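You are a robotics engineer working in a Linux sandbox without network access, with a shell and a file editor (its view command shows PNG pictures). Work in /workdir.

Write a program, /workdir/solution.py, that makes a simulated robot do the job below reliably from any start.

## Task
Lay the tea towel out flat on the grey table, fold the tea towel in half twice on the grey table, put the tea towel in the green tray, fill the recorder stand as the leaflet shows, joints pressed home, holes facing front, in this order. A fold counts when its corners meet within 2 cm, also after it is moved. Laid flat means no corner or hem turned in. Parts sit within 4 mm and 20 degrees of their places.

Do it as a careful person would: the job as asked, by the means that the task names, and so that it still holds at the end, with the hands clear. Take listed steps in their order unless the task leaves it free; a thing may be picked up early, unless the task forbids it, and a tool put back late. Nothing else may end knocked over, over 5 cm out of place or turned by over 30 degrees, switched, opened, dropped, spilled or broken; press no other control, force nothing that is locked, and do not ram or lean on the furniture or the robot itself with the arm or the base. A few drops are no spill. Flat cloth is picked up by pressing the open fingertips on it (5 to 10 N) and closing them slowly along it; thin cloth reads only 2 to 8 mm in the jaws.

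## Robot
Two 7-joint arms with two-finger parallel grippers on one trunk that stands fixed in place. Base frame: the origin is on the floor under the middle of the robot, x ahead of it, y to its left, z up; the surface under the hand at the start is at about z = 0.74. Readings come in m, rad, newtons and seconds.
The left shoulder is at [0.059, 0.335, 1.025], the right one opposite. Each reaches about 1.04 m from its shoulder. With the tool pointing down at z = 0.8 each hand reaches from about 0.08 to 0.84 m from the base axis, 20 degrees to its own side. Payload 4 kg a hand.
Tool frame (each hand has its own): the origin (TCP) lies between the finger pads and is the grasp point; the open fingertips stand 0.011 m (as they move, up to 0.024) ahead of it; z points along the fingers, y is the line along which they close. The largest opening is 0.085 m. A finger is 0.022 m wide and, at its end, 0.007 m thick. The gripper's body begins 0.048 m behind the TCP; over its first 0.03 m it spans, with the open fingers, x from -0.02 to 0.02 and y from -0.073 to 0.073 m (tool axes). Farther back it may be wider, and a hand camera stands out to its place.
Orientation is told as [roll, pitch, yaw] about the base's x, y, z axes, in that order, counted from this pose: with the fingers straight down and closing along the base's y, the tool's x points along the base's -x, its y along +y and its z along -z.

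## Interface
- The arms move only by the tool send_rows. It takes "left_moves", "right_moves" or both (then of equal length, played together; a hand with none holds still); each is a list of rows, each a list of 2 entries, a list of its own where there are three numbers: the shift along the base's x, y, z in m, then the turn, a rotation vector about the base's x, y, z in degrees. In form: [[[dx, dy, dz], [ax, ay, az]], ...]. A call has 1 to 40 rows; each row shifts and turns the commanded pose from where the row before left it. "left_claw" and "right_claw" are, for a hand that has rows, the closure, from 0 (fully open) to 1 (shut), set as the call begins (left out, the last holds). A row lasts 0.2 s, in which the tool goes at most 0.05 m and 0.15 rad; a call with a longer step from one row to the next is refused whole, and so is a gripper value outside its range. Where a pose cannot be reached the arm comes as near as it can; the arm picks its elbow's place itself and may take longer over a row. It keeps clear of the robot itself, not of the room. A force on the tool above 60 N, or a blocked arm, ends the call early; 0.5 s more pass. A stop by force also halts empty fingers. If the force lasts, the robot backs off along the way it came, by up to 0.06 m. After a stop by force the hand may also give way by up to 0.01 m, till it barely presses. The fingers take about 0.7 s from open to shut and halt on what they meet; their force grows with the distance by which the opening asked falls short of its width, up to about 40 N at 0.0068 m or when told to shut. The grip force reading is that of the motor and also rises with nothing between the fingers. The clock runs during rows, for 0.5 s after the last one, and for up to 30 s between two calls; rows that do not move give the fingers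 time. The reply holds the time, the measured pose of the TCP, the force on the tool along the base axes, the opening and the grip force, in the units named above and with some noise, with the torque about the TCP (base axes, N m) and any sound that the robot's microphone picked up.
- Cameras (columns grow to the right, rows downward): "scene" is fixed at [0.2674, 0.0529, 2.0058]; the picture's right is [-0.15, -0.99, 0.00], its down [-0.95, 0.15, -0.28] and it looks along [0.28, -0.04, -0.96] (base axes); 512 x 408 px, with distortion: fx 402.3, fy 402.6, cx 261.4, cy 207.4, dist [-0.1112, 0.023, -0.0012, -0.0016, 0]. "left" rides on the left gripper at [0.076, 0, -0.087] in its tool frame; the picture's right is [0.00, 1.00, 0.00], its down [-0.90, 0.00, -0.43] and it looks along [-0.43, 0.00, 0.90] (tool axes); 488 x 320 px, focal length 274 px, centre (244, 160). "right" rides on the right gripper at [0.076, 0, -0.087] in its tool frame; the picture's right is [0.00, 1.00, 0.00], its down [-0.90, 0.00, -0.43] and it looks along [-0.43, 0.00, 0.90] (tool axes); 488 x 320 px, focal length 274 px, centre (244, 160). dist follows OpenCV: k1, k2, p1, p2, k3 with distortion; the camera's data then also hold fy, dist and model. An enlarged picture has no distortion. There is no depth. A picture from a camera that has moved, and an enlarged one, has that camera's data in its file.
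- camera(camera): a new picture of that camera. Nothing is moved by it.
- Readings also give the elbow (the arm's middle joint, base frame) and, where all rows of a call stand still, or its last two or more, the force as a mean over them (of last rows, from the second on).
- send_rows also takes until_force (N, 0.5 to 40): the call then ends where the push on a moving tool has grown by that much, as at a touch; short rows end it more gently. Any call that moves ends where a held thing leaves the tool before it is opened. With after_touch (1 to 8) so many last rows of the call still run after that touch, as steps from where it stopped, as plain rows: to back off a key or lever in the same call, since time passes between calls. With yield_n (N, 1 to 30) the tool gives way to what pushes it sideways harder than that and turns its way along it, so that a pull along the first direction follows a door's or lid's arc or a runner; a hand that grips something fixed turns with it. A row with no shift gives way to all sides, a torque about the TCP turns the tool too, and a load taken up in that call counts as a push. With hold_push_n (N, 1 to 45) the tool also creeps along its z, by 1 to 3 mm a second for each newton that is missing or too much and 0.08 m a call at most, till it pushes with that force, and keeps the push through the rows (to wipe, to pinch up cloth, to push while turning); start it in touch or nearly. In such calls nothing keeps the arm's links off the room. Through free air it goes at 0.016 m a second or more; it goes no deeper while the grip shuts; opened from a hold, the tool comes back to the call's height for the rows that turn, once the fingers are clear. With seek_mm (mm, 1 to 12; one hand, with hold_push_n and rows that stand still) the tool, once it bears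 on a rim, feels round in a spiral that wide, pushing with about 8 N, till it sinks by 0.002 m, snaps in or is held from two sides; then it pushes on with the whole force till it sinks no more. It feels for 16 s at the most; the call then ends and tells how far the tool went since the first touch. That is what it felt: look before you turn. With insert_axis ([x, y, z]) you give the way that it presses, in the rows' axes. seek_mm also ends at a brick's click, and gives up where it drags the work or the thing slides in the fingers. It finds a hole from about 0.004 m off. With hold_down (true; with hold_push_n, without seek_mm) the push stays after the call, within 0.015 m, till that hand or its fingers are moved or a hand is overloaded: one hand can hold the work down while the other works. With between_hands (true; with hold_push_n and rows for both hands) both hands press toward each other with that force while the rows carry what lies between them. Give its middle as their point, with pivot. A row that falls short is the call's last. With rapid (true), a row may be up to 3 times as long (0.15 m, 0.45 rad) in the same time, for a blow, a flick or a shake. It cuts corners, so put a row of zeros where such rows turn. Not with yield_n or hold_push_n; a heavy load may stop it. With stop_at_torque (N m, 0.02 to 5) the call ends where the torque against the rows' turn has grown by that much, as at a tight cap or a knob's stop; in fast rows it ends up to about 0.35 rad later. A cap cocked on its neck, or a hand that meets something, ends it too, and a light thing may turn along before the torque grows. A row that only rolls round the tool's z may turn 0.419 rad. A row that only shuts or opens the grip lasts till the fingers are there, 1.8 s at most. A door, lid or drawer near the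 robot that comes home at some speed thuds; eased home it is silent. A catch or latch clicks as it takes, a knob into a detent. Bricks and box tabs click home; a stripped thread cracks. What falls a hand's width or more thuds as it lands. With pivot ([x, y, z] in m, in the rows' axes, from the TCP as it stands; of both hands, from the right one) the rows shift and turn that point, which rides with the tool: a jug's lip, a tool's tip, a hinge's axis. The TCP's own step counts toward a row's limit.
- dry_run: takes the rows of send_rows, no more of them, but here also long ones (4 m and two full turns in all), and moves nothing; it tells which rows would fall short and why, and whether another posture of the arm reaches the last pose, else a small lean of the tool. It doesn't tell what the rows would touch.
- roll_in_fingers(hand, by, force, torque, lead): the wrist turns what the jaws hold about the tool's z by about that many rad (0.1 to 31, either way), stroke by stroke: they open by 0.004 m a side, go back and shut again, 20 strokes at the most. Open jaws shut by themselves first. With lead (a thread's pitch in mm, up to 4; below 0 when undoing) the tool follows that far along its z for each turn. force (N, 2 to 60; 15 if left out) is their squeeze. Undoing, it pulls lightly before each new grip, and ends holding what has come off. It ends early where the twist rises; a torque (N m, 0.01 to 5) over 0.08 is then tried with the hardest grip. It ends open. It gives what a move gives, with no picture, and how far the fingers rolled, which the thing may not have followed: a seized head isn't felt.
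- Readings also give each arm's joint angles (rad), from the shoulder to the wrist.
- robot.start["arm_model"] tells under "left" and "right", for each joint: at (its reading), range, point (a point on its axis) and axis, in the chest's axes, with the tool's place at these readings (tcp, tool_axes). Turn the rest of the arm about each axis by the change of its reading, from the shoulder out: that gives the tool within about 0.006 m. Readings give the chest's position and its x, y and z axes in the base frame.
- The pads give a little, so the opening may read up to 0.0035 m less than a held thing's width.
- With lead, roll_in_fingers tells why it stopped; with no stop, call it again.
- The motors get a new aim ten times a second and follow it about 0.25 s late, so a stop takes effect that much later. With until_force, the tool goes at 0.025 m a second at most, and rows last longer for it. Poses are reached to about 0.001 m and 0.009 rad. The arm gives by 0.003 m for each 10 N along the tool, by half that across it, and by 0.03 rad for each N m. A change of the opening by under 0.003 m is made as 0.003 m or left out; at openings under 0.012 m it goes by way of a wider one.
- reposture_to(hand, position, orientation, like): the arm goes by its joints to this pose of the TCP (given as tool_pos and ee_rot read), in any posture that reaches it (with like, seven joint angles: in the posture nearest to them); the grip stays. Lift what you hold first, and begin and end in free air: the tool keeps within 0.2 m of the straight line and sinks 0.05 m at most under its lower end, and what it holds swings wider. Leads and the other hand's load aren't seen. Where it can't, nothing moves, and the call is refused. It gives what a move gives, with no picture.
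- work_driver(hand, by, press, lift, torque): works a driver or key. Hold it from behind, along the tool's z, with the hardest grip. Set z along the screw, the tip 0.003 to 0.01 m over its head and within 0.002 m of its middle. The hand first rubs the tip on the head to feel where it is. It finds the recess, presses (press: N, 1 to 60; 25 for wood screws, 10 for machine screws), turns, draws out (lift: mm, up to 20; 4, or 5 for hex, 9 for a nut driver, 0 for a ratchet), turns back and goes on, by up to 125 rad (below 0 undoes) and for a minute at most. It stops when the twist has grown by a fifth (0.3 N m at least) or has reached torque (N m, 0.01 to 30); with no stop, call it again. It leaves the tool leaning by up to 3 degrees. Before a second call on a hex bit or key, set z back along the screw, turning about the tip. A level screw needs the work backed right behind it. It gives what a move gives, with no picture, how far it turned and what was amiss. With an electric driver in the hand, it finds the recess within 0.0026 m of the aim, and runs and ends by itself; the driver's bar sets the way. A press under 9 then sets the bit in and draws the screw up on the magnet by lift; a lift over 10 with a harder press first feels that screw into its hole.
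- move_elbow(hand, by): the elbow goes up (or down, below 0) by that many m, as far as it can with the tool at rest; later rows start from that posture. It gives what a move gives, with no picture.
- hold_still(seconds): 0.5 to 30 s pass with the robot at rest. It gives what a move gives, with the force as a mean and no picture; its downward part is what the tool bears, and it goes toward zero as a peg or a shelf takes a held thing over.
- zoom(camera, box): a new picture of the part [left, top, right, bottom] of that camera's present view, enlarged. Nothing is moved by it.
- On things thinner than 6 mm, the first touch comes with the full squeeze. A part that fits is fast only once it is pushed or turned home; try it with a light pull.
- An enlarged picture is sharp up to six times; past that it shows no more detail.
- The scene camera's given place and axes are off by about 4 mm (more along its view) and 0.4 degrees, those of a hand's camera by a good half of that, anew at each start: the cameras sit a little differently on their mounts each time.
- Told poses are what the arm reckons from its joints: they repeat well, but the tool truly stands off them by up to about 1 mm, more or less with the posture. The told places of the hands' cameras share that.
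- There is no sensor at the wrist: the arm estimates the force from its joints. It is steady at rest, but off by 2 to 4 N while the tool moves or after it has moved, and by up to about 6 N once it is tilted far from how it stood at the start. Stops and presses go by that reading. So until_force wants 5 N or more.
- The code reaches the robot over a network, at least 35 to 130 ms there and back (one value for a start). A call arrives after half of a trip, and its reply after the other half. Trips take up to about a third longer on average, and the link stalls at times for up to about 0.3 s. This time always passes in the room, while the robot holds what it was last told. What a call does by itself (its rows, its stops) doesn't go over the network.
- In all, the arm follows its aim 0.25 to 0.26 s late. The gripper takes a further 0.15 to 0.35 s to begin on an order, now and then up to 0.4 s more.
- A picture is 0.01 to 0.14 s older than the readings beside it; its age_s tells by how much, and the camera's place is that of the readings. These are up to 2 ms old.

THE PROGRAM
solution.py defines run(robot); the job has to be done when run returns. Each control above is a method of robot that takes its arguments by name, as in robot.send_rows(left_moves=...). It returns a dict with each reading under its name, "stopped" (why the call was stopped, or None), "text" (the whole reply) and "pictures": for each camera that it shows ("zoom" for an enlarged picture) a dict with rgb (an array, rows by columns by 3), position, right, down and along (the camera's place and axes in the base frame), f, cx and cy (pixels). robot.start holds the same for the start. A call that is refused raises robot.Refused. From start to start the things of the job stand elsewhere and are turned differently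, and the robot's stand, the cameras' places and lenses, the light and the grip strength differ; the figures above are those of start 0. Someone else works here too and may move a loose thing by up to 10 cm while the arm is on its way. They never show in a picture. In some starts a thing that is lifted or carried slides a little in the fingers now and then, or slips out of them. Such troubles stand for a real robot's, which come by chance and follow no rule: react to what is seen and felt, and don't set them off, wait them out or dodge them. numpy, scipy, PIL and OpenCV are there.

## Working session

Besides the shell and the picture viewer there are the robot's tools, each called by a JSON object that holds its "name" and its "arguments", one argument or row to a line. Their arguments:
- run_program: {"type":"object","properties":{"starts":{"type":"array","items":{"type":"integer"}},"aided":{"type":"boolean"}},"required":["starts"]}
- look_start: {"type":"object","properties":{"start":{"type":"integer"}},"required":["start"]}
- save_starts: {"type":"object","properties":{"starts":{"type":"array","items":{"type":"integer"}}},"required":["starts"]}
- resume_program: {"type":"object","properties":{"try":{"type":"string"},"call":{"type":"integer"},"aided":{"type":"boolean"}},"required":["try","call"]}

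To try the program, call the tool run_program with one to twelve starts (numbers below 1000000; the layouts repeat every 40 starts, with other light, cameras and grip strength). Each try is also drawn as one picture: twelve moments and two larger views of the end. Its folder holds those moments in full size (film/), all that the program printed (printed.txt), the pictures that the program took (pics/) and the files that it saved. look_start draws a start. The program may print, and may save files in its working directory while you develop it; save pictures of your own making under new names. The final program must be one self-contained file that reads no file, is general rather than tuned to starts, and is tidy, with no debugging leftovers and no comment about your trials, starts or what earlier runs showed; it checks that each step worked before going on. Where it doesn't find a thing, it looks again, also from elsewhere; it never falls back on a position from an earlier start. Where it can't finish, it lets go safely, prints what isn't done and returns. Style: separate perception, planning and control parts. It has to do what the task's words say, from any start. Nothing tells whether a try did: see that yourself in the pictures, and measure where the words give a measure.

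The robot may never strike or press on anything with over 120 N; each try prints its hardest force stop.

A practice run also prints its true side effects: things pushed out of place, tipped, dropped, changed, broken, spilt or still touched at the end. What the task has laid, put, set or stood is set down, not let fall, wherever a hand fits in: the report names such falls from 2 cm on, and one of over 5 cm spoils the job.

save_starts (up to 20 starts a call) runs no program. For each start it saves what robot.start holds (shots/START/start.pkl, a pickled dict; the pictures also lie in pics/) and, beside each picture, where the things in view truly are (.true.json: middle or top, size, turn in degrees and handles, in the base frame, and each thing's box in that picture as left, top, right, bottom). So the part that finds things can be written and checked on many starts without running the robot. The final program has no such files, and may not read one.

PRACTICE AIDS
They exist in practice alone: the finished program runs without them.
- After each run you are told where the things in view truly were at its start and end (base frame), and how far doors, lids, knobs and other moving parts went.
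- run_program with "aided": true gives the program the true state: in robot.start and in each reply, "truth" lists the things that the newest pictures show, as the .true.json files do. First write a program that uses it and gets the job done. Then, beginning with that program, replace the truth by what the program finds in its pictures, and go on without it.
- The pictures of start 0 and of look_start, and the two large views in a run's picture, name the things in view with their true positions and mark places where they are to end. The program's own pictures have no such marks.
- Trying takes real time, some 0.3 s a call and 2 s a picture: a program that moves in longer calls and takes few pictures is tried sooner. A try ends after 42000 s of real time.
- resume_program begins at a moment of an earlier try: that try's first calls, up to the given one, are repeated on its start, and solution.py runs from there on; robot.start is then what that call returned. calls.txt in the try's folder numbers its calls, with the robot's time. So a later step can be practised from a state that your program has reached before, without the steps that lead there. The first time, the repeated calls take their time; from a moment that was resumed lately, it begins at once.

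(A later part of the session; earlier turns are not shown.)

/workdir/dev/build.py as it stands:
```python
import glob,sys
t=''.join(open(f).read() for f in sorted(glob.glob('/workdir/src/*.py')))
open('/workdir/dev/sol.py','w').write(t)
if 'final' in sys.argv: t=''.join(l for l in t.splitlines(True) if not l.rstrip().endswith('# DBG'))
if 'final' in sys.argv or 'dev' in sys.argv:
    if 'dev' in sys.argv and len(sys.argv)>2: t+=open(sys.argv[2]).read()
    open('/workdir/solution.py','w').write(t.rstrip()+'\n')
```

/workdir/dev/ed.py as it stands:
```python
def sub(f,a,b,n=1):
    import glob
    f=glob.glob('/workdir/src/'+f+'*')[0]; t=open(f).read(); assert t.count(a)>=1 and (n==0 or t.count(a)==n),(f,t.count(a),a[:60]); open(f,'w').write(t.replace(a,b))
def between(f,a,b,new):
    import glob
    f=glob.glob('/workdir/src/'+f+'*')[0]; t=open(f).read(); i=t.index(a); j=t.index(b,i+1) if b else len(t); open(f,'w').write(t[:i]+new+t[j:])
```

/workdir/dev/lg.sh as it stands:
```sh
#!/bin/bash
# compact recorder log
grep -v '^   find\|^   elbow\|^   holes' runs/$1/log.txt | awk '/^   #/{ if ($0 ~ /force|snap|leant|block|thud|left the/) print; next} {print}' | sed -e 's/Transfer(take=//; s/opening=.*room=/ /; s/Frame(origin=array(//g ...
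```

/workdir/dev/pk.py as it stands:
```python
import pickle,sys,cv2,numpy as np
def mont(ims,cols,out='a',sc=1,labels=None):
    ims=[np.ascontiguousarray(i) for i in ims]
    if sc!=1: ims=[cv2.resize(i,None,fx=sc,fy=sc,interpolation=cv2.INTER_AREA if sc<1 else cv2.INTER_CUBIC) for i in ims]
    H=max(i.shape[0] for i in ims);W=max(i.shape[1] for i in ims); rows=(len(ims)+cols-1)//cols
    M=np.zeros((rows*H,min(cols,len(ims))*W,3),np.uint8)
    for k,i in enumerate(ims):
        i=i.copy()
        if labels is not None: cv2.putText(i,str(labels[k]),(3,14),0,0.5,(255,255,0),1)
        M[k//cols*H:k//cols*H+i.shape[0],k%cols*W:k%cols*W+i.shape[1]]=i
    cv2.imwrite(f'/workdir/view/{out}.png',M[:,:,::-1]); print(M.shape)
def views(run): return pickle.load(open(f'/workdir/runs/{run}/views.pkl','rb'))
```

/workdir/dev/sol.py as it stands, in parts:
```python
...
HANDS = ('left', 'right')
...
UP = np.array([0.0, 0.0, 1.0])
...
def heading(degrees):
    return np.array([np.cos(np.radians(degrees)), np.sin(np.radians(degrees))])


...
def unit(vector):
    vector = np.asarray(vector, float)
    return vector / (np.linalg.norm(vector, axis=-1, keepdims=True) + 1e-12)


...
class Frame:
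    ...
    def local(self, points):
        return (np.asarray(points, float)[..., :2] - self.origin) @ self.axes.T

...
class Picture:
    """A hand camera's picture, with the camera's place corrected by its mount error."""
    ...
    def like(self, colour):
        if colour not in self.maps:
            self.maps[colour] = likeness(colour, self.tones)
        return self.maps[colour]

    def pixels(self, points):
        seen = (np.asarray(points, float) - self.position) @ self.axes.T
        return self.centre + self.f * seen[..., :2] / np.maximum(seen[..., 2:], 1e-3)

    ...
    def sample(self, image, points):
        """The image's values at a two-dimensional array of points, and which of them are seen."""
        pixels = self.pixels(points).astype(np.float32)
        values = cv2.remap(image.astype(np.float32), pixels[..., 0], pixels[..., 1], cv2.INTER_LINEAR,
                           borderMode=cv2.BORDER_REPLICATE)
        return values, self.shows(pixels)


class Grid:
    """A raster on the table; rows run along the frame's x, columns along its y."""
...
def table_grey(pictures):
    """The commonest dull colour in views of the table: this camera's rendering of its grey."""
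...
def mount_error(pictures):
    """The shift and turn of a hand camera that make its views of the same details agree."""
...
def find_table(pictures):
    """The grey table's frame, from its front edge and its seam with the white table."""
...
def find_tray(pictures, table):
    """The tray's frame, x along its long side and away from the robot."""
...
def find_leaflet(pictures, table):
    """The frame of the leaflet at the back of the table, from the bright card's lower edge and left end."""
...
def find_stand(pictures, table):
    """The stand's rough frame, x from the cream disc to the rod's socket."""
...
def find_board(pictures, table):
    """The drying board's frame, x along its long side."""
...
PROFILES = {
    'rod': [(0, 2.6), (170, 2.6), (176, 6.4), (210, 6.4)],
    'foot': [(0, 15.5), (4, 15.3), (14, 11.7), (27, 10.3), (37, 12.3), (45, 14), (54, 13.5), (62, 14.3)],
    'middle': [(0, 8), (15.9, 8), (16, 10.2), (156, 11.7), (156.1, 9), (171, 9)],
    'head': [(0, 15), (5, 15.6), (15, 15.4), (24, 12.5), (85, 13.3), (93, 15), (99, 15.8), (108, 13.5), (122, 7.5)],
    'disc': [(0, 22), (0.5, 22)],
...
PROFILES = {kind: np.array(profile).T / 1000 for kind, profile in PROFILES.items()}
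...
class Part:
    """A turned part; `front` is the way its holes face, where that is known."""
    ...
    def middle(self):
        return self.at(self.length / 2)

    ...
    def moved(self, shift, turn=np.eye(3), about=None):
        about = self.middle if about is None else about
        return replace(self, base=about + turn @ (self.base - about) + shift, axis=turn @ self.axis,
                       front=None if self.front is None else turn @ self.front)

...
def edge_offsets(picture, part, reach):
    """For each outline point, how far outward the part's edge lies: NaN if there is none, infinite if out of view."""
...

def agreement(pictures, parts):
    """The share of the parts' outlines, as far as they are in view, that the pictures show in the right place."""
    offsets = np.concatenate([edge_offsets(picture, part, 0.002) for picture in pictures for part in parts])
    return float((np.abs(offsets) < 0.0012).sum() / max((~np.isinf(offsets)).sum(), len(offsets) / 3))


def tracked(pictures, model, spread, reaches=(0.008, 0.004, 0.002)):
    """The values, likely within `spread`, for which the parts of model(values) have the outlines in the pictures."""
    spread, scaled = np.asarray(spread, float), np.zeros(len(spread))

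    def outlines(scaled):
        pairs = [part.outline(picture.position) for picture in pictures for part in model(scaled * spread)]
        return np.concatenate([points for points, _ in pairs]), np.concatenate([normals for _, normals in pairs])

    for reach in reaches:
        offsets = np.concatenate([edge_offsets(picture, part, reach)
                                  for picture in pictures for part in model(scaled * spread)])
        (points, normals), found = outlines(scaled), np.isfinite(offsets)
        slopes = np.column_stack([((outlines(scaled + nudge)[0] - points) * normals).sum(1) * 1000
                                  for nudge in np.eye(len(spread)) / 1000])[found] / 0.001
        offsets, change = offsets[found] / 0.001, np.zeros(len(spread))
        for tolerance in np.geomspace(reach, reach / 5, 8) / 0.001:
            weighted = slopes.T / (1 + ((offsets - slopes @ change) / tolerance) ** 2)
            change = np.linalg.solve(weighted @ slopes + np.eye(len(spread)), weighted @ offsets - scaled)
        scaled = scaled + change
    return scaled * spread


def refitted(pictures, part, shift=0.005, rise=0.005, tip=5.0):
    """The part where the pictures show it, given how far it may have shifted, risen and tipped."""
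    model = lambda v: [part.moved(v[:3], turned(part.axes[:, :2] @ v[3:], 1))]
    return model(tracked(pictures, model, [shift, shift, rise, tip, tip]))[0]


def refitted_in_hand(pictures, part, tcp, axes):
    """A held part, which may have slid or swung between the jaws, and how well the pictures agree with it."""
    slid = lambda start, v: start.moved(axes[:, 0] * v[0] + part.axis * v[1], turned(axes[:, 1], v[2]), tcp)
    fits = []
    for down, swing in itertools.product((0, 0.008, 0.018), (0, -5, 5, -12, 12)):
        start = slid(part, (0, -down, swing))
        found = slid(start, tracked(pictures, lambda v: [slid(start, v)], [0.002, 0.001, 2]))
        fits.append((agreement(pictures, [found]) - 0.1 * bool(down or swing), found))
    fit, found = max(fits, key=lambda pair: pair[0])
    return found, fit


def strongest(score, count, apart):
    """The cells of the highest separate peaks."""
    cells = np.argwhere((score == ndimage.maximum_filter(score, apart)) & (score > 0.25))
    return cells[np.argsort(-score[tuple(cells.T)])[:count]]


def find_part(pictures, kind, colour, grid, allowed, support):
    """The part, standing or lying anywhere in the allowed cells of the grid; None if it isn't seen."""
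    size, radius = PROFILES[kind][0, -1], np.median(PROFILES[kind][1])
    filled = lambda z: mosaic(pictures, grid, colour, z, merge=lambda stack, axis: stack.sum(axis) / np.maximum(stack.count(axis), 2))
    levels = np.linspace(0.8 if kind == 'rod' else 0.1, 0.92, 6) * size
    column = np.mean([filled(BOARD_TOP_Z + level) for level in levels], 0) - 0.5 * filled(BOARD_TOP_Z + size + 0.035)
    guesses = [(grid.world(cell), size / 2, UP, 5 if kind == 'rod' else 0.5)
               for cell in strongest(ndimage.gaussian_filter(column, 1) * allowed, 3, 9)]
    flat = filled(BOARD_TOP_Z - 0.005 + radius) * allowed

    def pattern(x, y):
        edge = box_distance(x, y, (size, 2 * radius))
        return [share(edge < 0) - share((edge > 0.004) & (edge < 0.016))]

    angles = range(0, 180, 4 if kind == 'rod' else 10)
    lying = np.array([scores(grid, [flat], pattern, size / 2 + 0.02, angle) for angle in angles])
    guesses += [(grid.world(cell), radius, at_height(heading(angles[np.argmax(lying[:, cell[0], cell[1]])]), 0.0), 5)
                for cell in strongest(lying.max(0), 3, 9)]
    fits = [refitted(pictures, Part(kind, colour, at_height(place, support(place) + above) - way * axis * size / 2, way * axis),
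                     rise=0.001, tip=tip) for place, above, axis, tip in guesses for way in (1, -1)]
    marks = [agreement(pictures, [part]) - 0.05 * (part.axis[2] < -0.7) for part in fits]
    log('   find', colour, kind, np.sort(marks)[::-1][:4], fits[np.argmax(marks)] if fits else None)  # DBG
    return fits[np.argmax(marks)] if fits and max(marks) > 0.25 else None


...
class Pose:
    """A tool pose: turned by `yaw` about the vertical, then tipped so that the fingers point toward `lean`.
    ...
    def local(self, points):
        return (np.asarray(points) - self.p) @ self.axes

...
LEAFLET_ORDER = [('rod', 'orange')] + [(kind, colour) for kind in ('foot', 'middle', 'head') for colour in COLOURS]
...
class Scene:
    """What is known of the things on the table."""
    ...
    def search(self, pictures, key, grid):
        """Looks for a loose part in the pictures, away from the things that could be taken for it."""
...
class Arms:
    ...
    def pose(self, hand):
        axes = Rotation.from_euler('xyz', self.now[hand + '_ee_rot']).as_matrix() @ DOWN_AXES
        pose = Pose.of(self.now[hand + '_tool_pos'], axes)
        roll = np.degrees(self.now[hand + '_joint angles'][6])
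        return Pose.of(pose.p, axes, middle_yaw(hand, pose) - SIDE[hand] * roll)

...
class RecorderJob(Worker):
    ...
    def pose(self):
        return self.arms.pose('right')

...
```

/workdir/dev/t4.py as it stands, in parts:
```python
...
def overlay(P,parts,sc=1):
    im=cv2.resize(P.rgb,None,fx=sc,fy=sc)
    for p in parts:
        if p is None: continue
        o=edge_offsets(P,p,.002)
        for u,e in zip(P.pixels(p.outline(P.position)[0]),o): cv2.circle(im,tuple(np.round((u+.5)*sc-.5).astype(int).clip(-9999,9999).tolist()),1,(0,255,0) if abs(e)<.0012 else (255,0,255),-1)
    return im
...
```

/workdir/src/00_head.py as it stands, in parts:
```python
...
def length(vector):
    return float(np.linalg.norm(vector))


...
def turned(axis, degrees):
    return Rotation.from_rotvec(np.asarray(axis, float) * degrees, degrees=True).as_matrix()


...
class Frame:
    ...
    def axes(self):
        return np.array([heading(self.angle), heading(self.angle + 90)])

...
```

```bash
cd /workdir && dev/lg.sh 030_start51 170 | tail -n +71 | head -90; tail -3 runs/030_start51/calls.txt
```

```text
FIT ('middle' 'blue') 0
inspect [blue middle [.716 -.2487 .8344] tilt .9@155 front None] .8056 ('T' [.714 -.249 .835] 0 -175.0)
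plan True <[.7152 -.2484 .8909] y337 l1@-25> put=<[.5993 -.0273 .944] y352 l0@170>  .014)
hover .5 [blue middle [.7157 -.2491 .8344] tilt .9@155 front -173] ('T' [.714 -.249 .835] 0 -175.0)
in hand [.0027 -.0 .0001] .9167 [blue middle [.621 -.0306 .9429] tilt .6@-19 front -158] ('T' [.62 -.031 .944] 1 -16.0)
stand [ .5573 -.0434]) (21.7885)) .6154 [.557 -.044 .765]
below [blue foot [.6012 -.0269 .787] tilt .1@-3 front -158] .3333 ('T' [.599 -.027 .787] 0 -165.0)
short .0044
   #141 t354 r<[.6031 -.0255 .9435] y351 l2@-19> F[-3.8 -5.1 37.7] g.023 40 snap 
short -.001
seated [blue middle [.6005 -.0276 .8851] tilt .2@-151 front -158] -.0024 .5882 ('T' [.599 -.028 .888] 0 -158.0)
FIT ('middle' 'cream') 0
inspect [cream middle [.593 -.3275 .8362] tilt .1@34 front None] .8333 ('T' [.592 -.328 .835] 0 -175.0)
plan True <[.5931 -.3274 .8927] y337 l0@-146> put=<[.4599 -.0827 .944] y352 l0@0>  .014)
hover 1.0 [cream middle [.5925 -.3274 .8362] tilt .1@40 front -173] ('T' [.592 -.328 .835] 0 -175.0)
in hand [-.0053 .0 .0176] .7333 [cream middle [.4845 -.0855 .9255] tilt 1.3@171 front -159] ('T' [.481 -.085 .943] 0 -157.0)
stand [ .5579 -.0433]) (21.4173)) .7541 [.557 -.044 .765]
below [cream foot [.4611 -.0819 .787] tilt .0@-12 front -159] .3158 ('T' [.459 -.082 .787] 0 -158.0)
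short -.0015
short -.0023
   #160 t382 r<[.4631 -.0803 .9601] y352 l1@172> F[-1.0 -1.0 -.5] g.0374 thud 
   #161 t384 r<[.46 -.082 1.0082] y352 l1@164> F[-.3 1.4 1.2] g.0374 thud 
seated [cream middle [.4611 -.0819 .8875] tilt .0@19 front -158] .0 .0625 ('T' [.532 -.174 .757] 94 139.0)
FIT ('head' 'blue') 0
inspect [blue head [.5301 -.3331 .8118] tilt .9@-162 front None] .7667 ('T' [.529 -.333 .811] 0 -175.0)
plan True <[.5292 -.3338 .8538] y235 l7@51> put=<[.5991 -.0278 1.061] y252 l6@72>  .014)
hover .4545 [blue head [.5296 -.3331 .8118] tilt .9@-162 front -175] ('T' [.529 -.333 .811] 0 -175.0)
in hand [-.0014 .0 .0] .8409 [blue head [.5916 -.0473 1.0752] tilt .7@86 front -158] ('T' [.591 -.047 1.075] 1 -159.0)
stand [ .5579 -.0434 ]) (21.4667)) .7424 [.557 -.044 .765]
below [blue middle [.5995 -.0274 .8875] tilt .2@-120 front -159] .6327 ('T' [.599 -.028 .888] 0 -158.0)
short .0055
   #177 t412 r<[.6001 -.0268 1.0594] y252 l8@66> F[-2.1 1.2 34.4] g.0313 40 snap 
short -.0012
seated [blue head [.5994 -.0278 1.0202] tilt .1@-74 front -158] .0012 .8636 ('T' [.599 -.028 1.019] 0 -16.0)
FIT ('head' 'cream') 0
inspect [cream head [.6346 -.2366 .8119] tilt .1@130 front None] .7 ('T' [.634 -.237 .811] 0 -18.0)
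inspect [cream head [.6345 -.2368 .8119] tilt .1@131 front None] .6429 ('T' [.634 -.237 .811] 0 -18.0)
plan True <[.6344 -.2367 .8539] y122 l0@-49> put=<[.4599 -.0827 1.061] y342 l0@0>  .014)
hover .6154 [cream head [.6345 -.2368 .8119] tilt .1@132 front -18] ('T' [.634 -.237 .811] 0 -18.0)
in hand [-.0006 .0 -.0002] .8125 [cream head [.482 -.0881 1.075] tilt .3@162 front -158] ('T' [.482 -.088 1.073] 0 -163.0)
stand [ .5576 -.0436]) (21.4320)) .8 [.557 -.044 .765]
below [cream middle [.4599 -.0822 .8875] tilt .0@-3 front -159] .0732 ('T' [.532 -.174 .757] 94 139.0)
short -.005
short -.0209
   #200 t458 r<[.4595 -.0826 1.0402] y341 l0@145> F[-.5 .6 .8] g.0457 thud 
seated [cream head [.4598 -.0824 1.019] tilt .1@66 front -158] -.0 .0769 ('T' [.459 -.082 .879] 1 -17.0)
['the red foot is not in the stand (there is no room to take it)' 'the red middle is not in the stand (the joint below it is missing)' 'the red head is not in the stand (
200 457.6 s send_rows
201 459.2 s send_rows
202 459.3 s zoom
```

```bash
cd /workdir && cat dev/t4.py | head -40; dev/lg.sh 030_start51 170 | head -40; python - <<'E'
import sys; sys.path.insert(0,'dev')
from pk import *
V=views('030_start51')
print([(i,v['call'],round(v['f'])) for i,v in enumerate(V)])
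E
```

```text
import sys; sys.path.insert(0,'/workdir/dev')
from sol import *; from pk import *
import sol
NAME=lambda k,c:'cleaning rod' if k=='rod' else f'{c} {k} joint'
ALL=[('rod','orange')]+[(k,c) for k in ('foot','middle','head') for c in COLOURS]
def overlay(P,parts,sc=1):
    im=cv2.resize(P.rgb,None,fx=sc,fy=sc)
    for p in parts:
        if p is None: continue
        o=edge_offsets(P,p,.002)
        for u,e in zip(P.pixels(p.outline(P.position)[0]),o): cv2.circle(im,tuple(np.round((u+.5)*sc-.5).astype(int).clip(-9999,9999).tolist()),1,(0,255,0) if abs(e)<.0012 else (255,0,255),-1)
    return im
if __name__=='__main__':
  ims=[]
  for r in sys.argv[1:]:
    S=views(r); T=S[0]['truth']; print('==',r)
    g={h:table_grey([Picture(p) for p in S[:10] if p['hand']==h]) for h in HANDS}; t=time.time()
    m={h:mount_error([Picture(p) for p in S[:14] if p['hand']==h]) for h in HANDS}; t1=time.time()
    V=[Picture(p,m[p['hand']],g[p['hand']]) for p in S]; L=sol.log; sol.log=lambda *a:print(round(a[1],2),end=' ')
    W=V[4:8]; tb=find_table(W); tr=find_tray(W,tb); lf=find_leaflet(W,tb); st=find_stand(W,tb); bd=find_board(V[10:14],tb); sol.log=lambda *a:0
    st,ag=refitted_stand([V[14]],st); t2=time.time()
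    for f,n in ((tb,'grey table'),(tr,'green tray'),(lf,'leaflet'),(st,'recorder stand'),(bd,'drying board')):
        x=T[n]; print(n.split()[-1],f and (np.round((f.origin-x.get('centre',x.get('top'))[:2])*1000,1).tolist(),round(wrap(f.angle-x['yaw']-90),1)),end=' ')
    print(round(ag,2))
    grid=Grid(bd,(.5,.36),.003); P=[]
    for k,c in ALL:
        o=[]; sol.log=lambda *a:o.append(a)
        p=find_part(V[10:14],k,c,grid,1); P.append(p); x=T[NAME(k,c)]
        print('  ',c,k,p and (np.round((p.middle-x['centre'])*1000,1).tolist(),round(np.degrees(np.arccos(p.axis[2])),1)),x['tilt'],np.round(o[0][3],2),end=' ')
        if (c,k) in (z:=[('red','foot'),('cream','foot'),('blue','middle'),('cream','head')]) and p:
            v=V[15+z.index((c,k))]; p=refitted([v],p,.002,.001,1); f=hole_direction(v,p); print('holes',np.round(o[-1][1:],2),f is not None and round(wrap(bearing(f)-x['yaw']+90)),'off',round(wrap(x['yaw']-90-bearing(v.position-p.middle))),end='')
        print()
    print('times',round(t1-t),round(t2-t1),round(time.time()-t2)); sol.log=L
    ims+=[overlay(v,P) for v in V[10:13]]
  mont(ims,3)
mount [-.049 -.1362 -2.3133 -.0122 .3005 -.0478] 423 146 660
mount [-1.6822 2.8709 -2.6884 .0846 -.0528 -.0386] 273 136 492
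leaflet score 2.5467
stand score 1.4029
board score 1.2944
survey [.6424 .0885]) (1.0)) [[.5784 .4197 ]) (4.2662)) [ .8738 -.2618]) angle=3.0) [ .5562 -.0450]) angle=21.0) [ .5906 -.2934]) angle=4.5)]
mount [-1.4422 2.2758 -2.3377 .1266 -.0375 -.0486] 707 363 1451
board score 1.467
FIT ('rod' 'orange') 0
inspect [orange rod [.72 -.3094 .8542] tilt 4.4@62 front None] .75 ('T' [.721 -.31 .855] 4 -175.0)
plan True <[.7227 -.3038 .9489] y230 l8@43> put=<[.663 -.0046 .9559] y230 l12@50>  .014)
hover .7353 [orange rod [.721 -.3104 .8542] tilt 4.4@63 front None] ('T' [.721 -.31 .855] 4 -175.0)
in hand [-.0127 .0 -.0031] .7889 [orange rod [.6468 -.0251 .9247] tilt 3.3@54 front None] ('T' [.651 -.021 .925] 1 -176.0)
stand [ .5574 -.0436]) (21.0000)) .8043 [.557 -.044 .765]
short -.0011
seated [orange rod [.6649 -.0024 .861] tilt .0@0 front None] .0 .0 ('T' [.683 -.083 .745] 89 -128.0)
FIT ('foot' 'blue') 0
inspect [blue foot [.4598 -.2704 .7811] tilt .2@112 front None] .8438 ('T' [.458 -.27 .781] 0 -175.0)
plan True <[.4598 -.2703 .8071] y246 l0@-68> put=<[.5995 -.0275 .813] y261 l0@180>  .014)
hover .8636 [blue foot [.4588 -.2707 .7811] tilt .2@112 front -174] ('T' [.458 -.27 .781] 0 -175.0)
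in hand [-.002 -.0 -.0001] .8095 [blue foot [.5968 -.0505 .8598] tilt .9@59 front -159] ('T' [.597 -.051 .859] 1 -164.0)
stand [ .5572 -.0440]) (21.1416)) .9184 [.557 -.044 .765]
   #55 t120 r<[.5996 -.0262 .8442] y261 l1@66> F[-.1 -1.3 -.4] g.0263 16   F
short .0302
short -.0
seated [blue foot [.5995 -.0275 .7865] tilt .0@41 front -159] -.0005 .5 ('T' [.599 -.027 .787] 0 -165.0)
FIT ('foot' 'red') 0
inspect [red foot [.586 -.2589 .782] tilt 179.8@-117 front None] .5625 ('T' [.465 -.339 .781] 0 -175.0)
plan False None
TROUBLE there is no room to take it
stand score 1.5192
FIT ('foot' 'red') 1
inspect [red foot [.586 -.2587 .782] tilt 179.8@-117 front None] .5625 ('T' [.465 -.339 .781] 0 -175.0)
plan False None
TROUBLE there is no room to take it
stand score 1.5112
FIT ('foot' 'red') 2
inspect [red foot [.5859 -.2587 .782] tilt 179.6@-117 front None] .5625 ('T' [.465 -.339 .781] 0 -175.0)
plan False None
TROUBLE there is no room to take it
[(0, 4, 274), (1, 5, 274), (2, 7, 274), (3, 8, 274), (4, 10, 274), (5, 11, 274), (6, 13, 274), (7, 14, 274), (8, 16, 274), (9, 18, 274), (10, 20, 274), (11, 22, 274), (12, 26, 424), (13, 28, 732), (14, 33, 274), (15, 34, 1084), (16, 40, 712), (17, 42, 1058), (18, 44, 539), (19, 49, 274), (20, 50, 581), (21, 60, 533), (22, 62, 905), (23, 66, 274), (24, 69, 905), (25, 73, 274), (26, 76, 905), (27, 80, 274), (28, 83, 905), (29, 87, 274), (30, 90, 905), (31, 94, 274), (32, 97, 905), (33, 101, 274), (34, 104, 905), (35, 108, 274), (36, 111, 905), (37, 113, 539), (38, 118, 274), (39, 119, 581), (40, 127, 505), (41, 129, 477), (42, 131, 611), (43, 136, 274), (44, 137, 858), (45, 145, 589), (46, 147, 480), (47, 149, 611), (48, 154, 274), (49, 155, 847), (50, 163, 641), (51, 165, 589), (52, 167, 592), (53, 172, 274), (54, 173, 736), (55, 181, 577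), (56, 183, 587), (57, 185, 676), (58, 187, 577), (59, 192, 274), (60, 193, 728), (61, 202, 519)]
```

```bash
cd /workdir && python - <<'E'
import sys; sys.path.insert(0,'dev')
from pk import *
V=views('030_start51')
ids=[14,15,19,20,48,49]
mont([V[i]['rgb'] for i in ids],2,labels=ids)
E
```

```text
(960, 976, 3)
```

View /workdir/view/a.png

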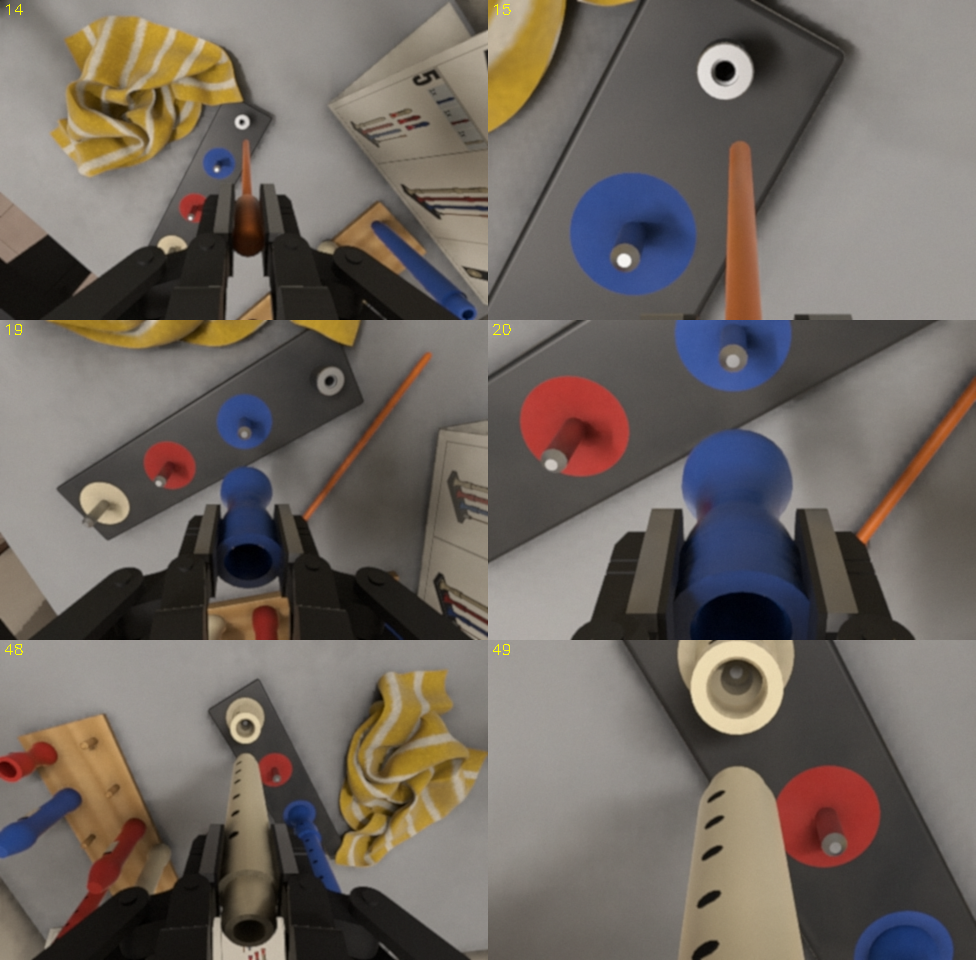

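```bash
cd /workdir && python dev/build.py && cat > dev/t7.py <<'E'
import sys; sys.path.insert(0,'/workdir/dev')
from sol import *; from pk import *; from t4 import overlay,NAME
V=views('030_start51')
P=lambda i:Picture(V[i],V[i]['mount'],V[i]['grey'])
t=V[15]['truth']['cleaning rod']; print(t)
p,yaw,lean,gap=V[15]['poses']['right']; pose=Pose(p,yaw,lean); print(pose,gap)
part=Part('rod','orange',np.array(t['centre'])-UP*.105)
print(pose.local(part.base),pose.local(part.top))
ax=unit(np.r_[heading(54)*np.tan(np.radians(3.3)),1]); fit=Part('rod','orange',np.array([.6468,-.0251,.9247])-ax*.105,ax)
print(edge_offsets(P(15),part,.004).round(4))
mont([overlay(P(i),[q]) for q in (part,fit) for i in (14,15)],2)
E
python dev/t7.py
```

```text
{'name': 'cleaning rod', 'centre': [0.651, -0.021, 0.925], 'size': [0.013, 0.013, 0.21], 'yaw': -86.0, 'tilt': 1, 'foot_top_z': [0.82, 1.03]}
<[0.6491, -0.0217, 1.02] y230 l12@49> 0.013
[-0.04134578  0.00022616  0.19569   ] [ 0.00386742  0.00104646 -0.00938339]
[-0.0006 -0.0004 -0.0004 -0.0002  0.      0.0002  0.0004  0.0004     inf
     inf     inf     inf  0.0012  0.001   0.0008 -0.0008 -0.0006 -0.0006
 -0.0004 -0.0004     inf     inf     inf     inf  0.0016  0.0022  0.002
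  0.0014  0.0002 -0.0006     inf     inf     inf     inf     inf     inf]
(640, 976, 3)
```

View /workdir/view/a.png

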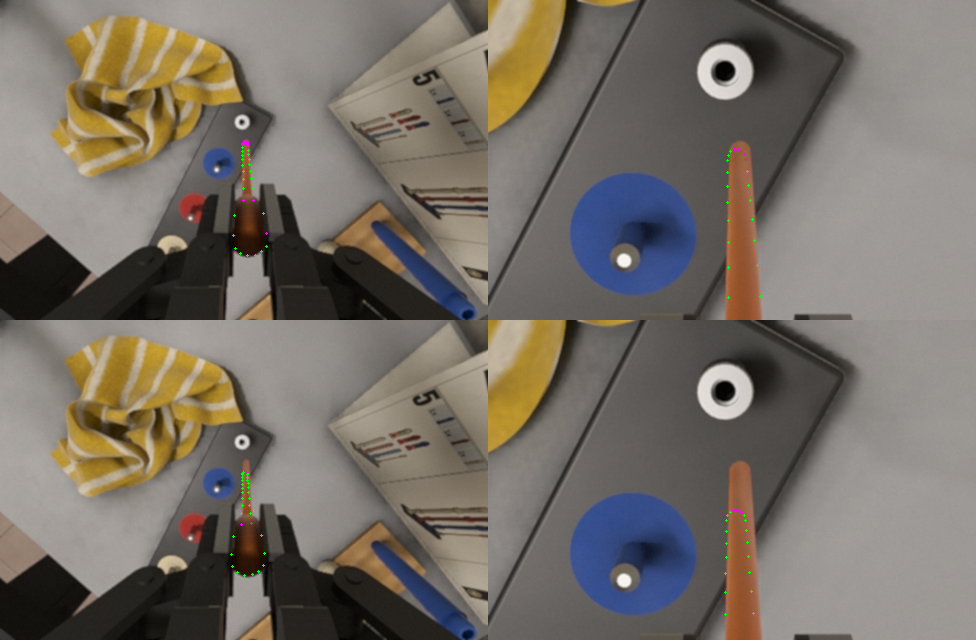

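```bash
cd /workdir && grep '^   find' runs/030_start51/log.txt | cut -c1-150; python - <<'E'
import sys; sys.path.insert(0,'dev')
from pk import *
V=views('030_start51')
ids=[8,9,10,11]
print({k:v.get('centre') for k,v in V[9]['truth'].items() if 'red' in k})
mont([V[i]['rgb'] for i in ids],2,labels=ids)
E
```

```text
   find orange rod [0.5575, 0.4454] [orange rod [0.7216, -0.3101, 0.8542] tilt 4.2@71 front None]
   find blue middle [0.5726, 0.4543, 0.2157, 0.2] [blue middle [0.715, -0.2487, 0.8344] tilt 0.9@155 front None]
   find red middle [0.5141, 0.443, 0.1806, 0.1529] [red middle [0.6563, -0.3216, 0.835] tilt 0.4@-170 front None]
   find cream middle [0.7042, 0.5, 0.15, 0.112] [cream middle [0.5919, -0.327, 0.8362] tilt 0.1@29 front None]
   find blue head [0.4545, 0.3929, 0.2394, 0.2278] [blue head [0.5296, -0.3319, 0.8118] tilt 0.9@-161 front None]
   find red head [0.5579, 0.5179, 0.2051, 0.1667] [red head [0.4647, -0.338, 0.8118] tilt 0.1@143 front None]
   find cream head [0.5909, 0.2, 0.1228, 0.1091] [cream head [0.635, -0.237, 0.8119] tilt 0.1@130 front None]
   find blue foot [0.5269, 0.5214, 0.1319, 0.125] [blue foot [0.4592, -0.2703, 0.7811] tilt 0.2@112 front None]
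   find red foot [0.5478, 0.2778, 0.2431, 0.2431] [red foot [0.5865, -0.2589, 0.782] tilt 180.0@69 front None]
   find cream foot [0.5761, 0.5652, 0.4935, 0.4935] [cream foot [0.5229, -0.2647, 0.7819] tilt 0.2@-41 front None]
{'red foot joint': [0.464, -0.338, 0.781], 'red middle joint': [0.656, -0.322, 0.835], 'red head joint': [0.586, -0.26, 0.811]}
(640, 976, 3)
```

View /workdir/view/a.png

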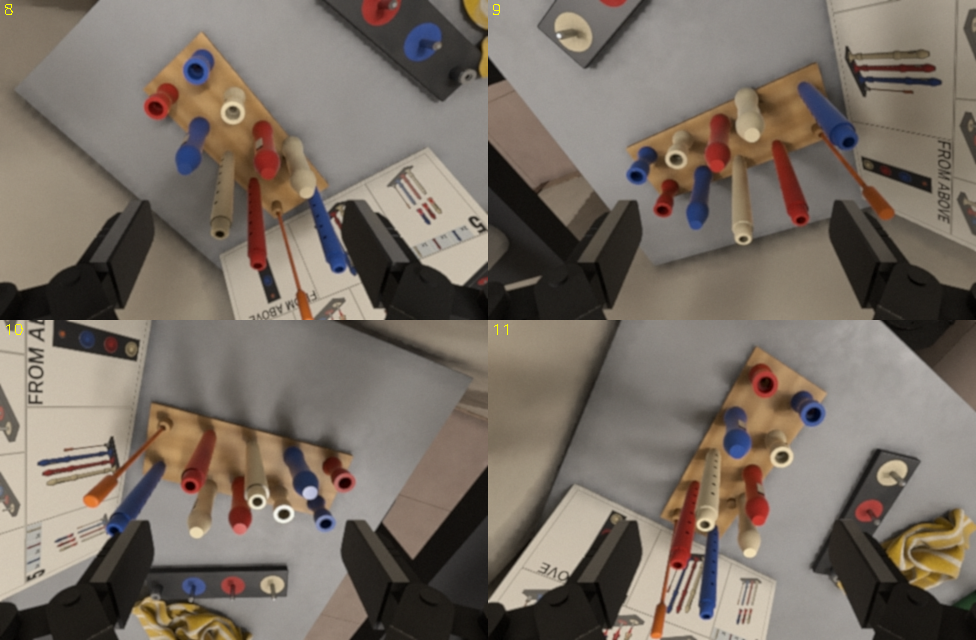

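```bash
cd /workdir && cat > dev/t7.py <<'E'
import sys; sys.path.insert(0,'/workdir/dev')
from sol import *; from pk import *; from t4 import overlay,NAME
V=views('030_start51')
P=[Picture(V[i],V[12]['mount'],V[12]['grey']) for i in (8,9,10,11)]
a=Part('head','red',np.array([.4647,-.338,.7508])); b=Part('head','red',np.array([.5865,-.2589,.7508]))
for q in (a,b):
  for p in P:
    o=edge_offsets(p,q,.002); print(''.join('-' if np.isinf(x) else 'n' if np.isnan(x) else 'X' if abs(x)<.0012 else 'o' for x in o))
def crop(im,p,q,sc=3):
    u=(p.pixels(q.middle)*sc).astype(int); return im[max(u[1]-140,0):u[1]+140,u[0]-140:u[0]+140]
mont([crop(overlay(p,[q],3),p,q) for q in (a,b) for p in P],4)
E
python dev/t7.py
```

```text
Xo-XXXXo-n--Xo-XXnoX-n--XXXXXXnnnnnn
Xn-XXXXnn---Xn-oXXXnnnn-oXXXXXnnnnn-
Xn-XXnnn-n--on-XXXXn-n--XXXXXXnn----
XX---o---n--XX---X---n--XXXXXX------
Xo-nnnoX-X--XX-Xonno-X--XXXooXXXXXXo
XX-XXonX-X--oo-ooono-X--oooXXXXXooon
Xo-XXooX-X--nn-nnnnX-o--nnoXXXXoooXX
Xo-ooooX-X--oo-Xnnno-o--oooooXXXXXXX
(560, 1120, 3)
```

View /workdir/view/a.png

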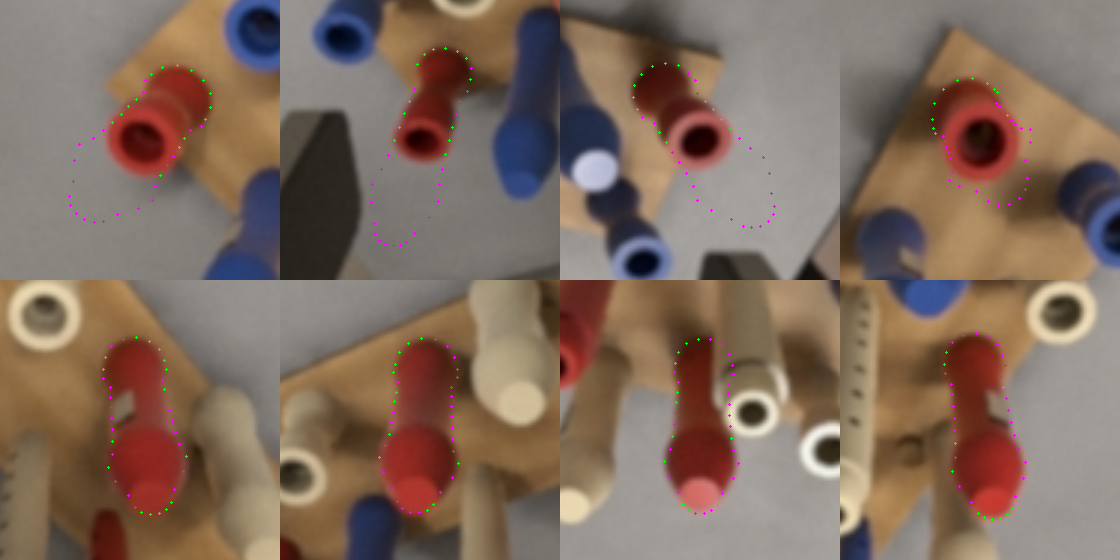

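```bash
cd /workdir && cat > /tmp/e.py <<'E'
import sys; sys.path.insert(0,'dev')
from ed import *
between('40_','def agreement(','def tracked(','''def agreement(pictures, parts):
    """How much of the parts' sides and of both their ends the pictures show in the right place; about 1 at best."""
    misses = []
    for picture, part in itertools.product(pictures, parts):
        tolerance = 0.001 + 0.7 * length(part.middle - picture.position) / picture.f
        misses.append(np.abs(edge_offsets(picture, part, 1.6 * tolerance)) / tolerance)
    zones = [zone[~np.isinf(zone)] for zone in np.split(np.array(misses), [-12, -6], 1)]
    shares = [(zone < 1).mean() + 0.03 for zone in zones if len(zone) > 3]
    return float(np.prod(shares) ** (1 / len(shares))) if shares else 0.0


''')
between('40_','def refitted_in_hand(','def strongest(','''def refitted_in_hand(own, from_aside, part, tcp, axes):
    """A held part, which may have slid or swung between the jaws, and how well the pictures agree with it.

    The hand's own camera looks along the part and can't tell the one from the other; a view from aside can.
    """
    slid = lambda start, v: start.moved(axes[:, 0] * v[0] + part.axis * v[1], turned(axes[:, 1], v[2]), tcp)
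    fitted = lambda pictures, start, *how: slid(start, tracked(pictures, lambda v: [slid(start, v)], *how))
    best, found, step = 0.0, part, np.degrees(0.008 / length(tcp - part.base))
    for down, swing in itertools.product((0, 1, 2, 3) if from_aside else (0,), (0, -1, 1, -2, 2, -3, 3)):
        option = fitted(own + from_aside, slid(part, (0, -0.007 * down, step * swing)),
                        [0.001, 0.002 if from_aside else 0.0002, 2])
        fit = agreement(own + from_aside, [option]) - 0.05 * bool(down or swing)
        if fit > best:
            best, found = fit, option
        if best > 0.75:
            break
    return fitted(own, found, [0.0005, 0.0001, 0.5], (0.002,)), best


''')
sub('40_','''rise=0.001, tip=tip) for place, above, axis, tip in guesses for way in (1, -1)]
    marks = [agreement(pictures, [part]) - 0.05 * (part.axis[2] < -0.7) for part in fits]''','''rise=0.001, tip=tip) for place, above, axis, tip in guesses for way in (1, -1) if way * axis[2] >= 0]
    marks = [agreement(pictures, [part]) for part in fits]''')
sub('40_',"max(marks) > 0.25","max(marks) > 0.35")
E
python /tmp/e.py && python dev/build.py && python dev/t4.py 028_start35 028_start5 029_start62 029_start76 029_start79 2>&1 | cut -c1-130 | grep -v '^mount'
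```

```text
== 028_start35
2.59 1.49 1.37 table ([0.1, 3.6], np.float64(0.0)) tray ([1.0, 1.0], np.float64(0.0)) leaflet ([25.9, 2.2], 4.0) stand ([-0.2, -0.
Traceback (most recent call last):
  File "/workdir/dev/t4.py", line 28, in <module>
    p=find_part(V[10:14],k,c,grid,1); P.append(p); x=T[NAME(k,c)]
TypeError: find_part() missing 1 required positional argument: 'support'
```

```bash
cd /workdir && cat > dev/t8.py <<'E'
import sys; sys.path.insert(0,'/workdir/dev')
from sol import *; from pk import *; from t4 import overlay,NAME
import sol
ims=[]
for r in sys.argv[1:]:
    S=views(r); o=[]; sol.log=lambda *a:o.append(a)
    if r<'030': T=S[0]['truth']; S=S[2:]
    else: T={k:v for s in S[:12] for k,v in s['truth'].items()}
    g={h:table_grey([Picture(p) for p in S[:8] if p['hand']==h]) for h in HANDS}
    m={h:mount_error([Picture(p) for p in S[:12] if p['hand']==h]) for h in HANDS}
    V=[Picture(p,m[p['hand']],g[p['hand']]) for p in S[:18]]
    W=V[:8]; tb=find_table(W); sc=Scene(tb,find_tray(W,tb),find_leaflet(W,tb),find_stand(W,tb),find_board(V[8:12],tb)); print(r,end=' ')
    for key in sorted(LEAFLET_ORDER, key=lambda key: -PROFILES[key[0]][0, -1]):
        o.clear(); p=sc.search(V[8:12],key,Grid(sc.board,(.56,.44),.003)); x=T[NAME(*key)]
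        if p: sc.loose[key]=p
        print(key[1][0]+key[0][0],p and round(length(p.middle-x['centre'])*1000),np.round(o[0][3][:2],2),end=' ')
        if x['tilt']>20: print('\n  LYING',p,x,end='\n  ')
    print()
    if any(not p.upright for p in sc.loose.values()): ims+=[overlay(v,[p for p in sc.loose.values() if not p.upright]) for v in V[8:10]]
    pickle.dump(sc,open(f'/tmp/scene_{r}.pkl','wb'))
if ims: mont(ims,2)
E
python dev/t8.py 028_start35 028_start5 029_start62 029_start76 029_start79 030_start51
```

```text
028_start35 or 0 [0.69] bm 1 [0.61 0.12] rm 1 [0.94 0.13] cm 1 [0.72 0.15] bh 0 [0.81 0.25] rh 1 [0.95 0.26] ch 1 [0.61 0.21] bf 10 [0.63 0.16] rf 1 [0.88 0.21] cf None [0.35 0.27] 
028_start5 or None [0.31] bm 1 [0.67 0.13] rm 1 [0.94 0.16] cm 1 [0.84 0.17] bh 1 [0.75 0.26] rh 1 [0.94 0.33] ch 1 [0.7  0.26] bf 1 [0.9  0.18] rf 0 [0.99 0.2 ] cf None [0.32 0.31] 
029_start62 or None [0.3] bm 1 [0.74 0.15] rm 1 [0.98 0.15] cm None [0.18 0.18] bh 1 [0.81 0.58] 
  LYING [blue head [0.3833, -0.3622, 0.7639] tilt 92.5@-130 front None] {'name': 'blue head joint', 'centre': [0.383, -0.362, 0.763], 'size': [0.032, 0.032, 0.122], 'yaw': -50.0, 'tilt': 93, 'foot_top_z': [0.742, 0.785]}
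  rh 1 [0.98 0.32] ch None [0.21 0.2 ] bf 1 [0.96 0.16] rf 1 [1.03 0.19] cf None [0.29 0.29] 
029_start76 or None [0.3] bm 1 [0.64 0.16] rm 1 [0.94 0.16] cm 1 [0.9  0.22] bh 1 [0.61 0.24] rh 1 [0.91 0.22] ch 1 [0.76 0.18] bf 1 [0.8  0.17] rf 1 [0.87 0.75] 
  LYING [red foot [0.4306, -0.4862, 0.7534] tilt 89.1@-110 front None] {'name': 'red foot joint', 'centre': [0.431, -0.485, 0.754], 'size': [0.031, 0.031, 0.062], 'yaw': 161.0, 'tilt': 91, 'foot_top_z': [0.733, 0.775]}
  cf None [0.3  0.29] 
029_start79 or None [0.29] bm 0 [0.72 0.17] rm 1 [0.87 0.15] cm 1 [0.9  0.18] bh 1 [0.66 0.24] rh 1 [0.89 0.62] 
  LYING [red head [0.5859, -0.3092, 0.7648] tilt 86.5@-106 front None] {'name': 'red head joint', 'centre': [0.586, -0.309, 0.764], 'size': [0.032, 0.032, 0.122], 'yaw': 153.0, 'tilt': 88, 'foot_top_z': [0.743, 0.785]}
  ch 1 [0.8  0.38] bf 1 [0.83 0.15] rf 1 [0.88 0.2 ] cf 1 [0.7  0.68] 
030_start51 or 1 [0.42] bm 2 [0.49 0.17] rm 1 [0.66 0.1 ] cm 1 [0.83 0.14] bh 2 [0.62 0.35] rh 1 [0.82 0.27] ch 1 [0.69 0.19] bf 1 [0.71 0.12] rf 1 [0.91 0.15] cf 1 [0.79 0.27] 
(960, 976, 3)
```

View /workdir/view/a.png

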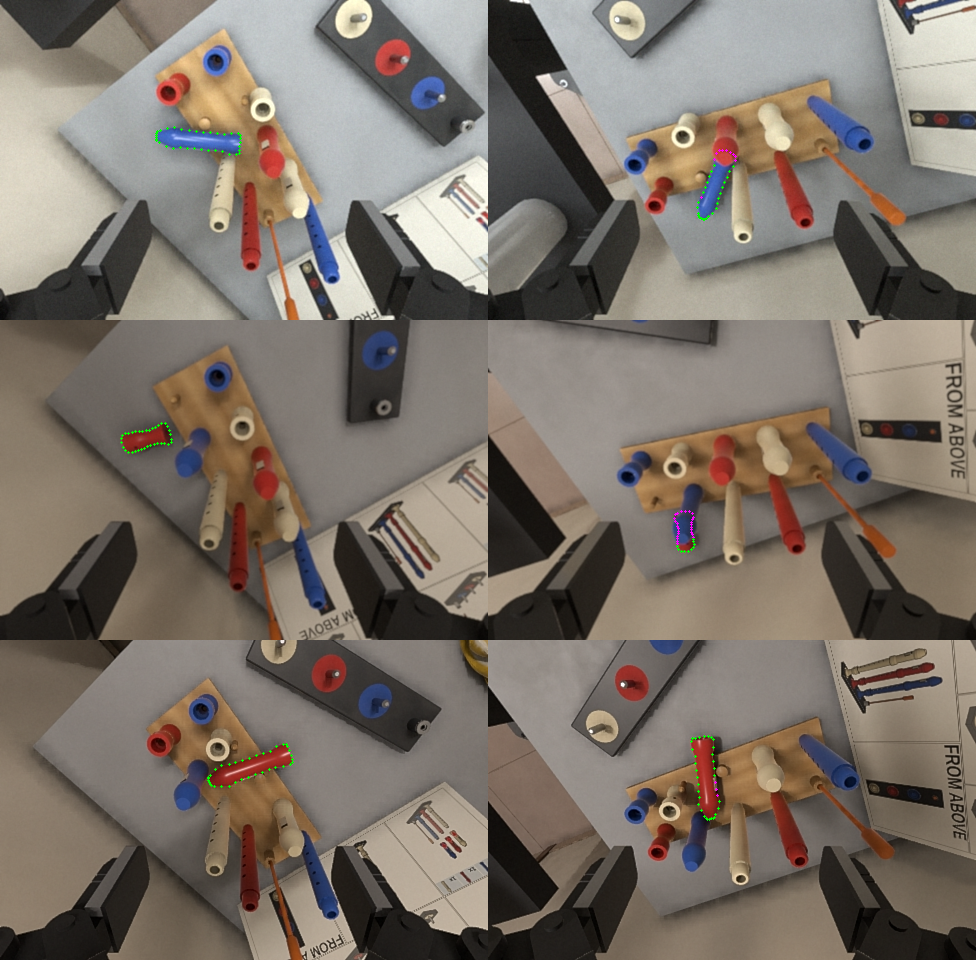

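```bash
cd /workdir && cat > dev/t7.py <<'E'
import sys; sys.path.insert(0,'/workdir/dev')
from sol import *; from pk import *; from t4 import overlay,NAME
import sol; sol.log=lambda *a:0
def load(r):
    S=views(r)
    if r<'030': T=S[0]['truth']; S=S[2:]
    else: T={k:v for s in S[:12] for k,v in s['truth'].items()}
    try: g,m=pickle.load(open(f'/tmp/gm_{r}.pkl','rb'))
    except Exception:
      g={h:table_grey([Picture(p) for p in S[:8] if p['hand']==h]) for h in HANDS}
      m={h:mount_error([Picture(p) for p in S[:12] if p['hand']==h]) for h in HANDS}; pickle.dump((g,m),open(f'/tmp/gm_{r}.pkl','wb'))
    return [Picture(p,m[p['hand']],g[p['hand']]) for p in S[:18]],T
def crop(im,p,q,sc=2,h=70):
    u=(p.pixels(q.middle)*sc).astype(int); return im[max(u[1]-h,0):u[1]+h,u[0]-h:u[0]+h]
if __name__=='__main__':
  ims=[]
  for r,key in [('028_start35',('foot','cream')),('028_start35',('foot','blue')),('029_start76',('foot','cream')),('029_start62',('head','cream')),('029_start76',('rod','orange'))]:
    V,T=load(r); x=T[NAME(*key)]; q=Part(*key,np.array(x['centre'])-UP*PROFILES[key[0]][0,-1]/2); q=refitted(V[8:12],q,.001,.001,5 if key[0]=='rod' else .1)
    print(r,key,q,x['centre'],np.exp(V[8].data['grey'] if V[8].data.get('grey') is not None else 0))
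    for p in V[8:12]:
        o=edge_offsets(p,q,.003); print(''.join('-' if np.isinf(x) else 'n' if np.isnan(x) else 'X' if abs(x)<.002 else 'o' for x in o),p.sample(p.tones,q.middle[None,None])[0].round(2).ravel(),p.sample(p.rgb,q.middle[None,None])[0].round().ravel())
        ims+=[crop(overlay(p,[q],2),p,q),crop(cv2.resize(np.dstack([p.like(key[1])*255]*3).astype('u1'),None,fx=2,fy=2),p,q)]
  mont(ims,8)
E
python dev/t7.py
```

```text
028_start35 ('foot', 'cream') [cream foot [0.5958, -0.402, 0.7808] tilt 0.0@105 front None] [0.596, -0.402, 0.781] 1.0
X-------XXXXX-------XXXXXnXXnnXXXnXX [ 0.07 -0.2  -0.08] [148. 132. 104.]
n-------XXXXX-------XXXXXXXXXXXXXXXX [ 0.08 -0.17 -0.07] [160. 143. 117.]
n---X---XXXXX---n---onnXnnnnnnXXXXXX [ 0.27 -0.31 -0.68] [92. 64. 42.]
n-------oXXXX-------XXXXnnnXnnXXXXXX [ 0.23 -0.38 -0.43] [110.  80.  48.]
028_start35 ('foot', 'blue') [blue foot [0.5399, -0.3701, 0.7808] tilt 0.0@-69 front None] [0.54, -0.37, 0.781] 1.0
o-------XXXXX-------XXXXXXXXnnXXXXXX [ 0.17  0.03 -2.24] [11.  8.  8.]
X-------XXXXX-------XXXXXXXXXXXXXXXX [-0.24  0.45 -0.34] [ 78.  96. 152.]
X---XXX-XXXXX---nXX-XXXnXXXXXXnnnnnX [-0.11  0.38 -1.15] [37. 40. 59.]
X---X---XXXXn---X---XXXXnXXXXXXXXXXX [-0.08  0.44 -0.98] [44. 45. 72.]
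029_start76 ('foot', 'cream') [cream foot [0.4848, -0.3543, 0.7816] tilt 0.0@-9 front None] [0.485, -0.354, 0.781] 1.0
X-------XXXXX-------XXXXXXXXXXXXXXXX [ 0.14 -0.32 -0.99] [52. 42. 27.]
X-------XXXXn-------XXXXnnXXXXXXXXXX [ 0.08 -0.17  0.24] [204. 180. 144.]
n-------XXXXn-------nnnnnnnnnnnnXXXX [ 0.04 -0.11  0.24] [201. 184. 158.]
n-------XXXXX-------XnnXXXnnnnXXXXXX [ 0.08 -0.17  0.05] [168. 149. 120.]
029_start62 ('head', 'cream') [cream head [0.4998, -0.2798, 0.8108] tilt 0.0@-89 front None] [0.5, -0.281, 0.811] 1.0
nn-XXXXX-X--Xn-oooon-n--XXXnnnnnnnnn [ 0.09 -0.16 -0.68] [111. 100.  78.]
nn--XXXn-X--oo--XXnn-n--XXXXXX-nnnn- [ 0.04 -0.1  -0.05] [225. 213. 180.]
nn-nnnXn-n--nn-nnnXn-n--nnnnnnnnnnnn [ 0.33 -0.19 -0.59] [172. 122.  94.]
XX-nnnno-n--Xn-nnnnn-n--Xnnnnnnnnnnn [ 0.16 -0.17 -0.74] [126. 106.  84.]
029_start76 ('rod', 'orange') [orange rod [0.668, -0.4441, 0.8549] tilt 4.3@63 front None] [0.668, -0.444, 0.855] 1.0
nXXXXXXXXXX-nXXXXXXXXXX-nnnnnn------ [ 0.54 -0.48 -0.64] [131.  69.  37.]
nXXXXXX-----nXXXXXX-----nnnnnn------ [ 0.57 -0.54 -0.63] [136.  70.  34.]
nXXXXXXXX-XXnXXXXXXXX-XXnnnnnnXXXXXX [ 0.54 -0.55 -0.81] [109.  57.  28.]
nXX---------nXXn--------nnnnnn------ [ 0.51 -0.46 -0.58] [131.  70.  37.]
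(700, 1120, 3)
```

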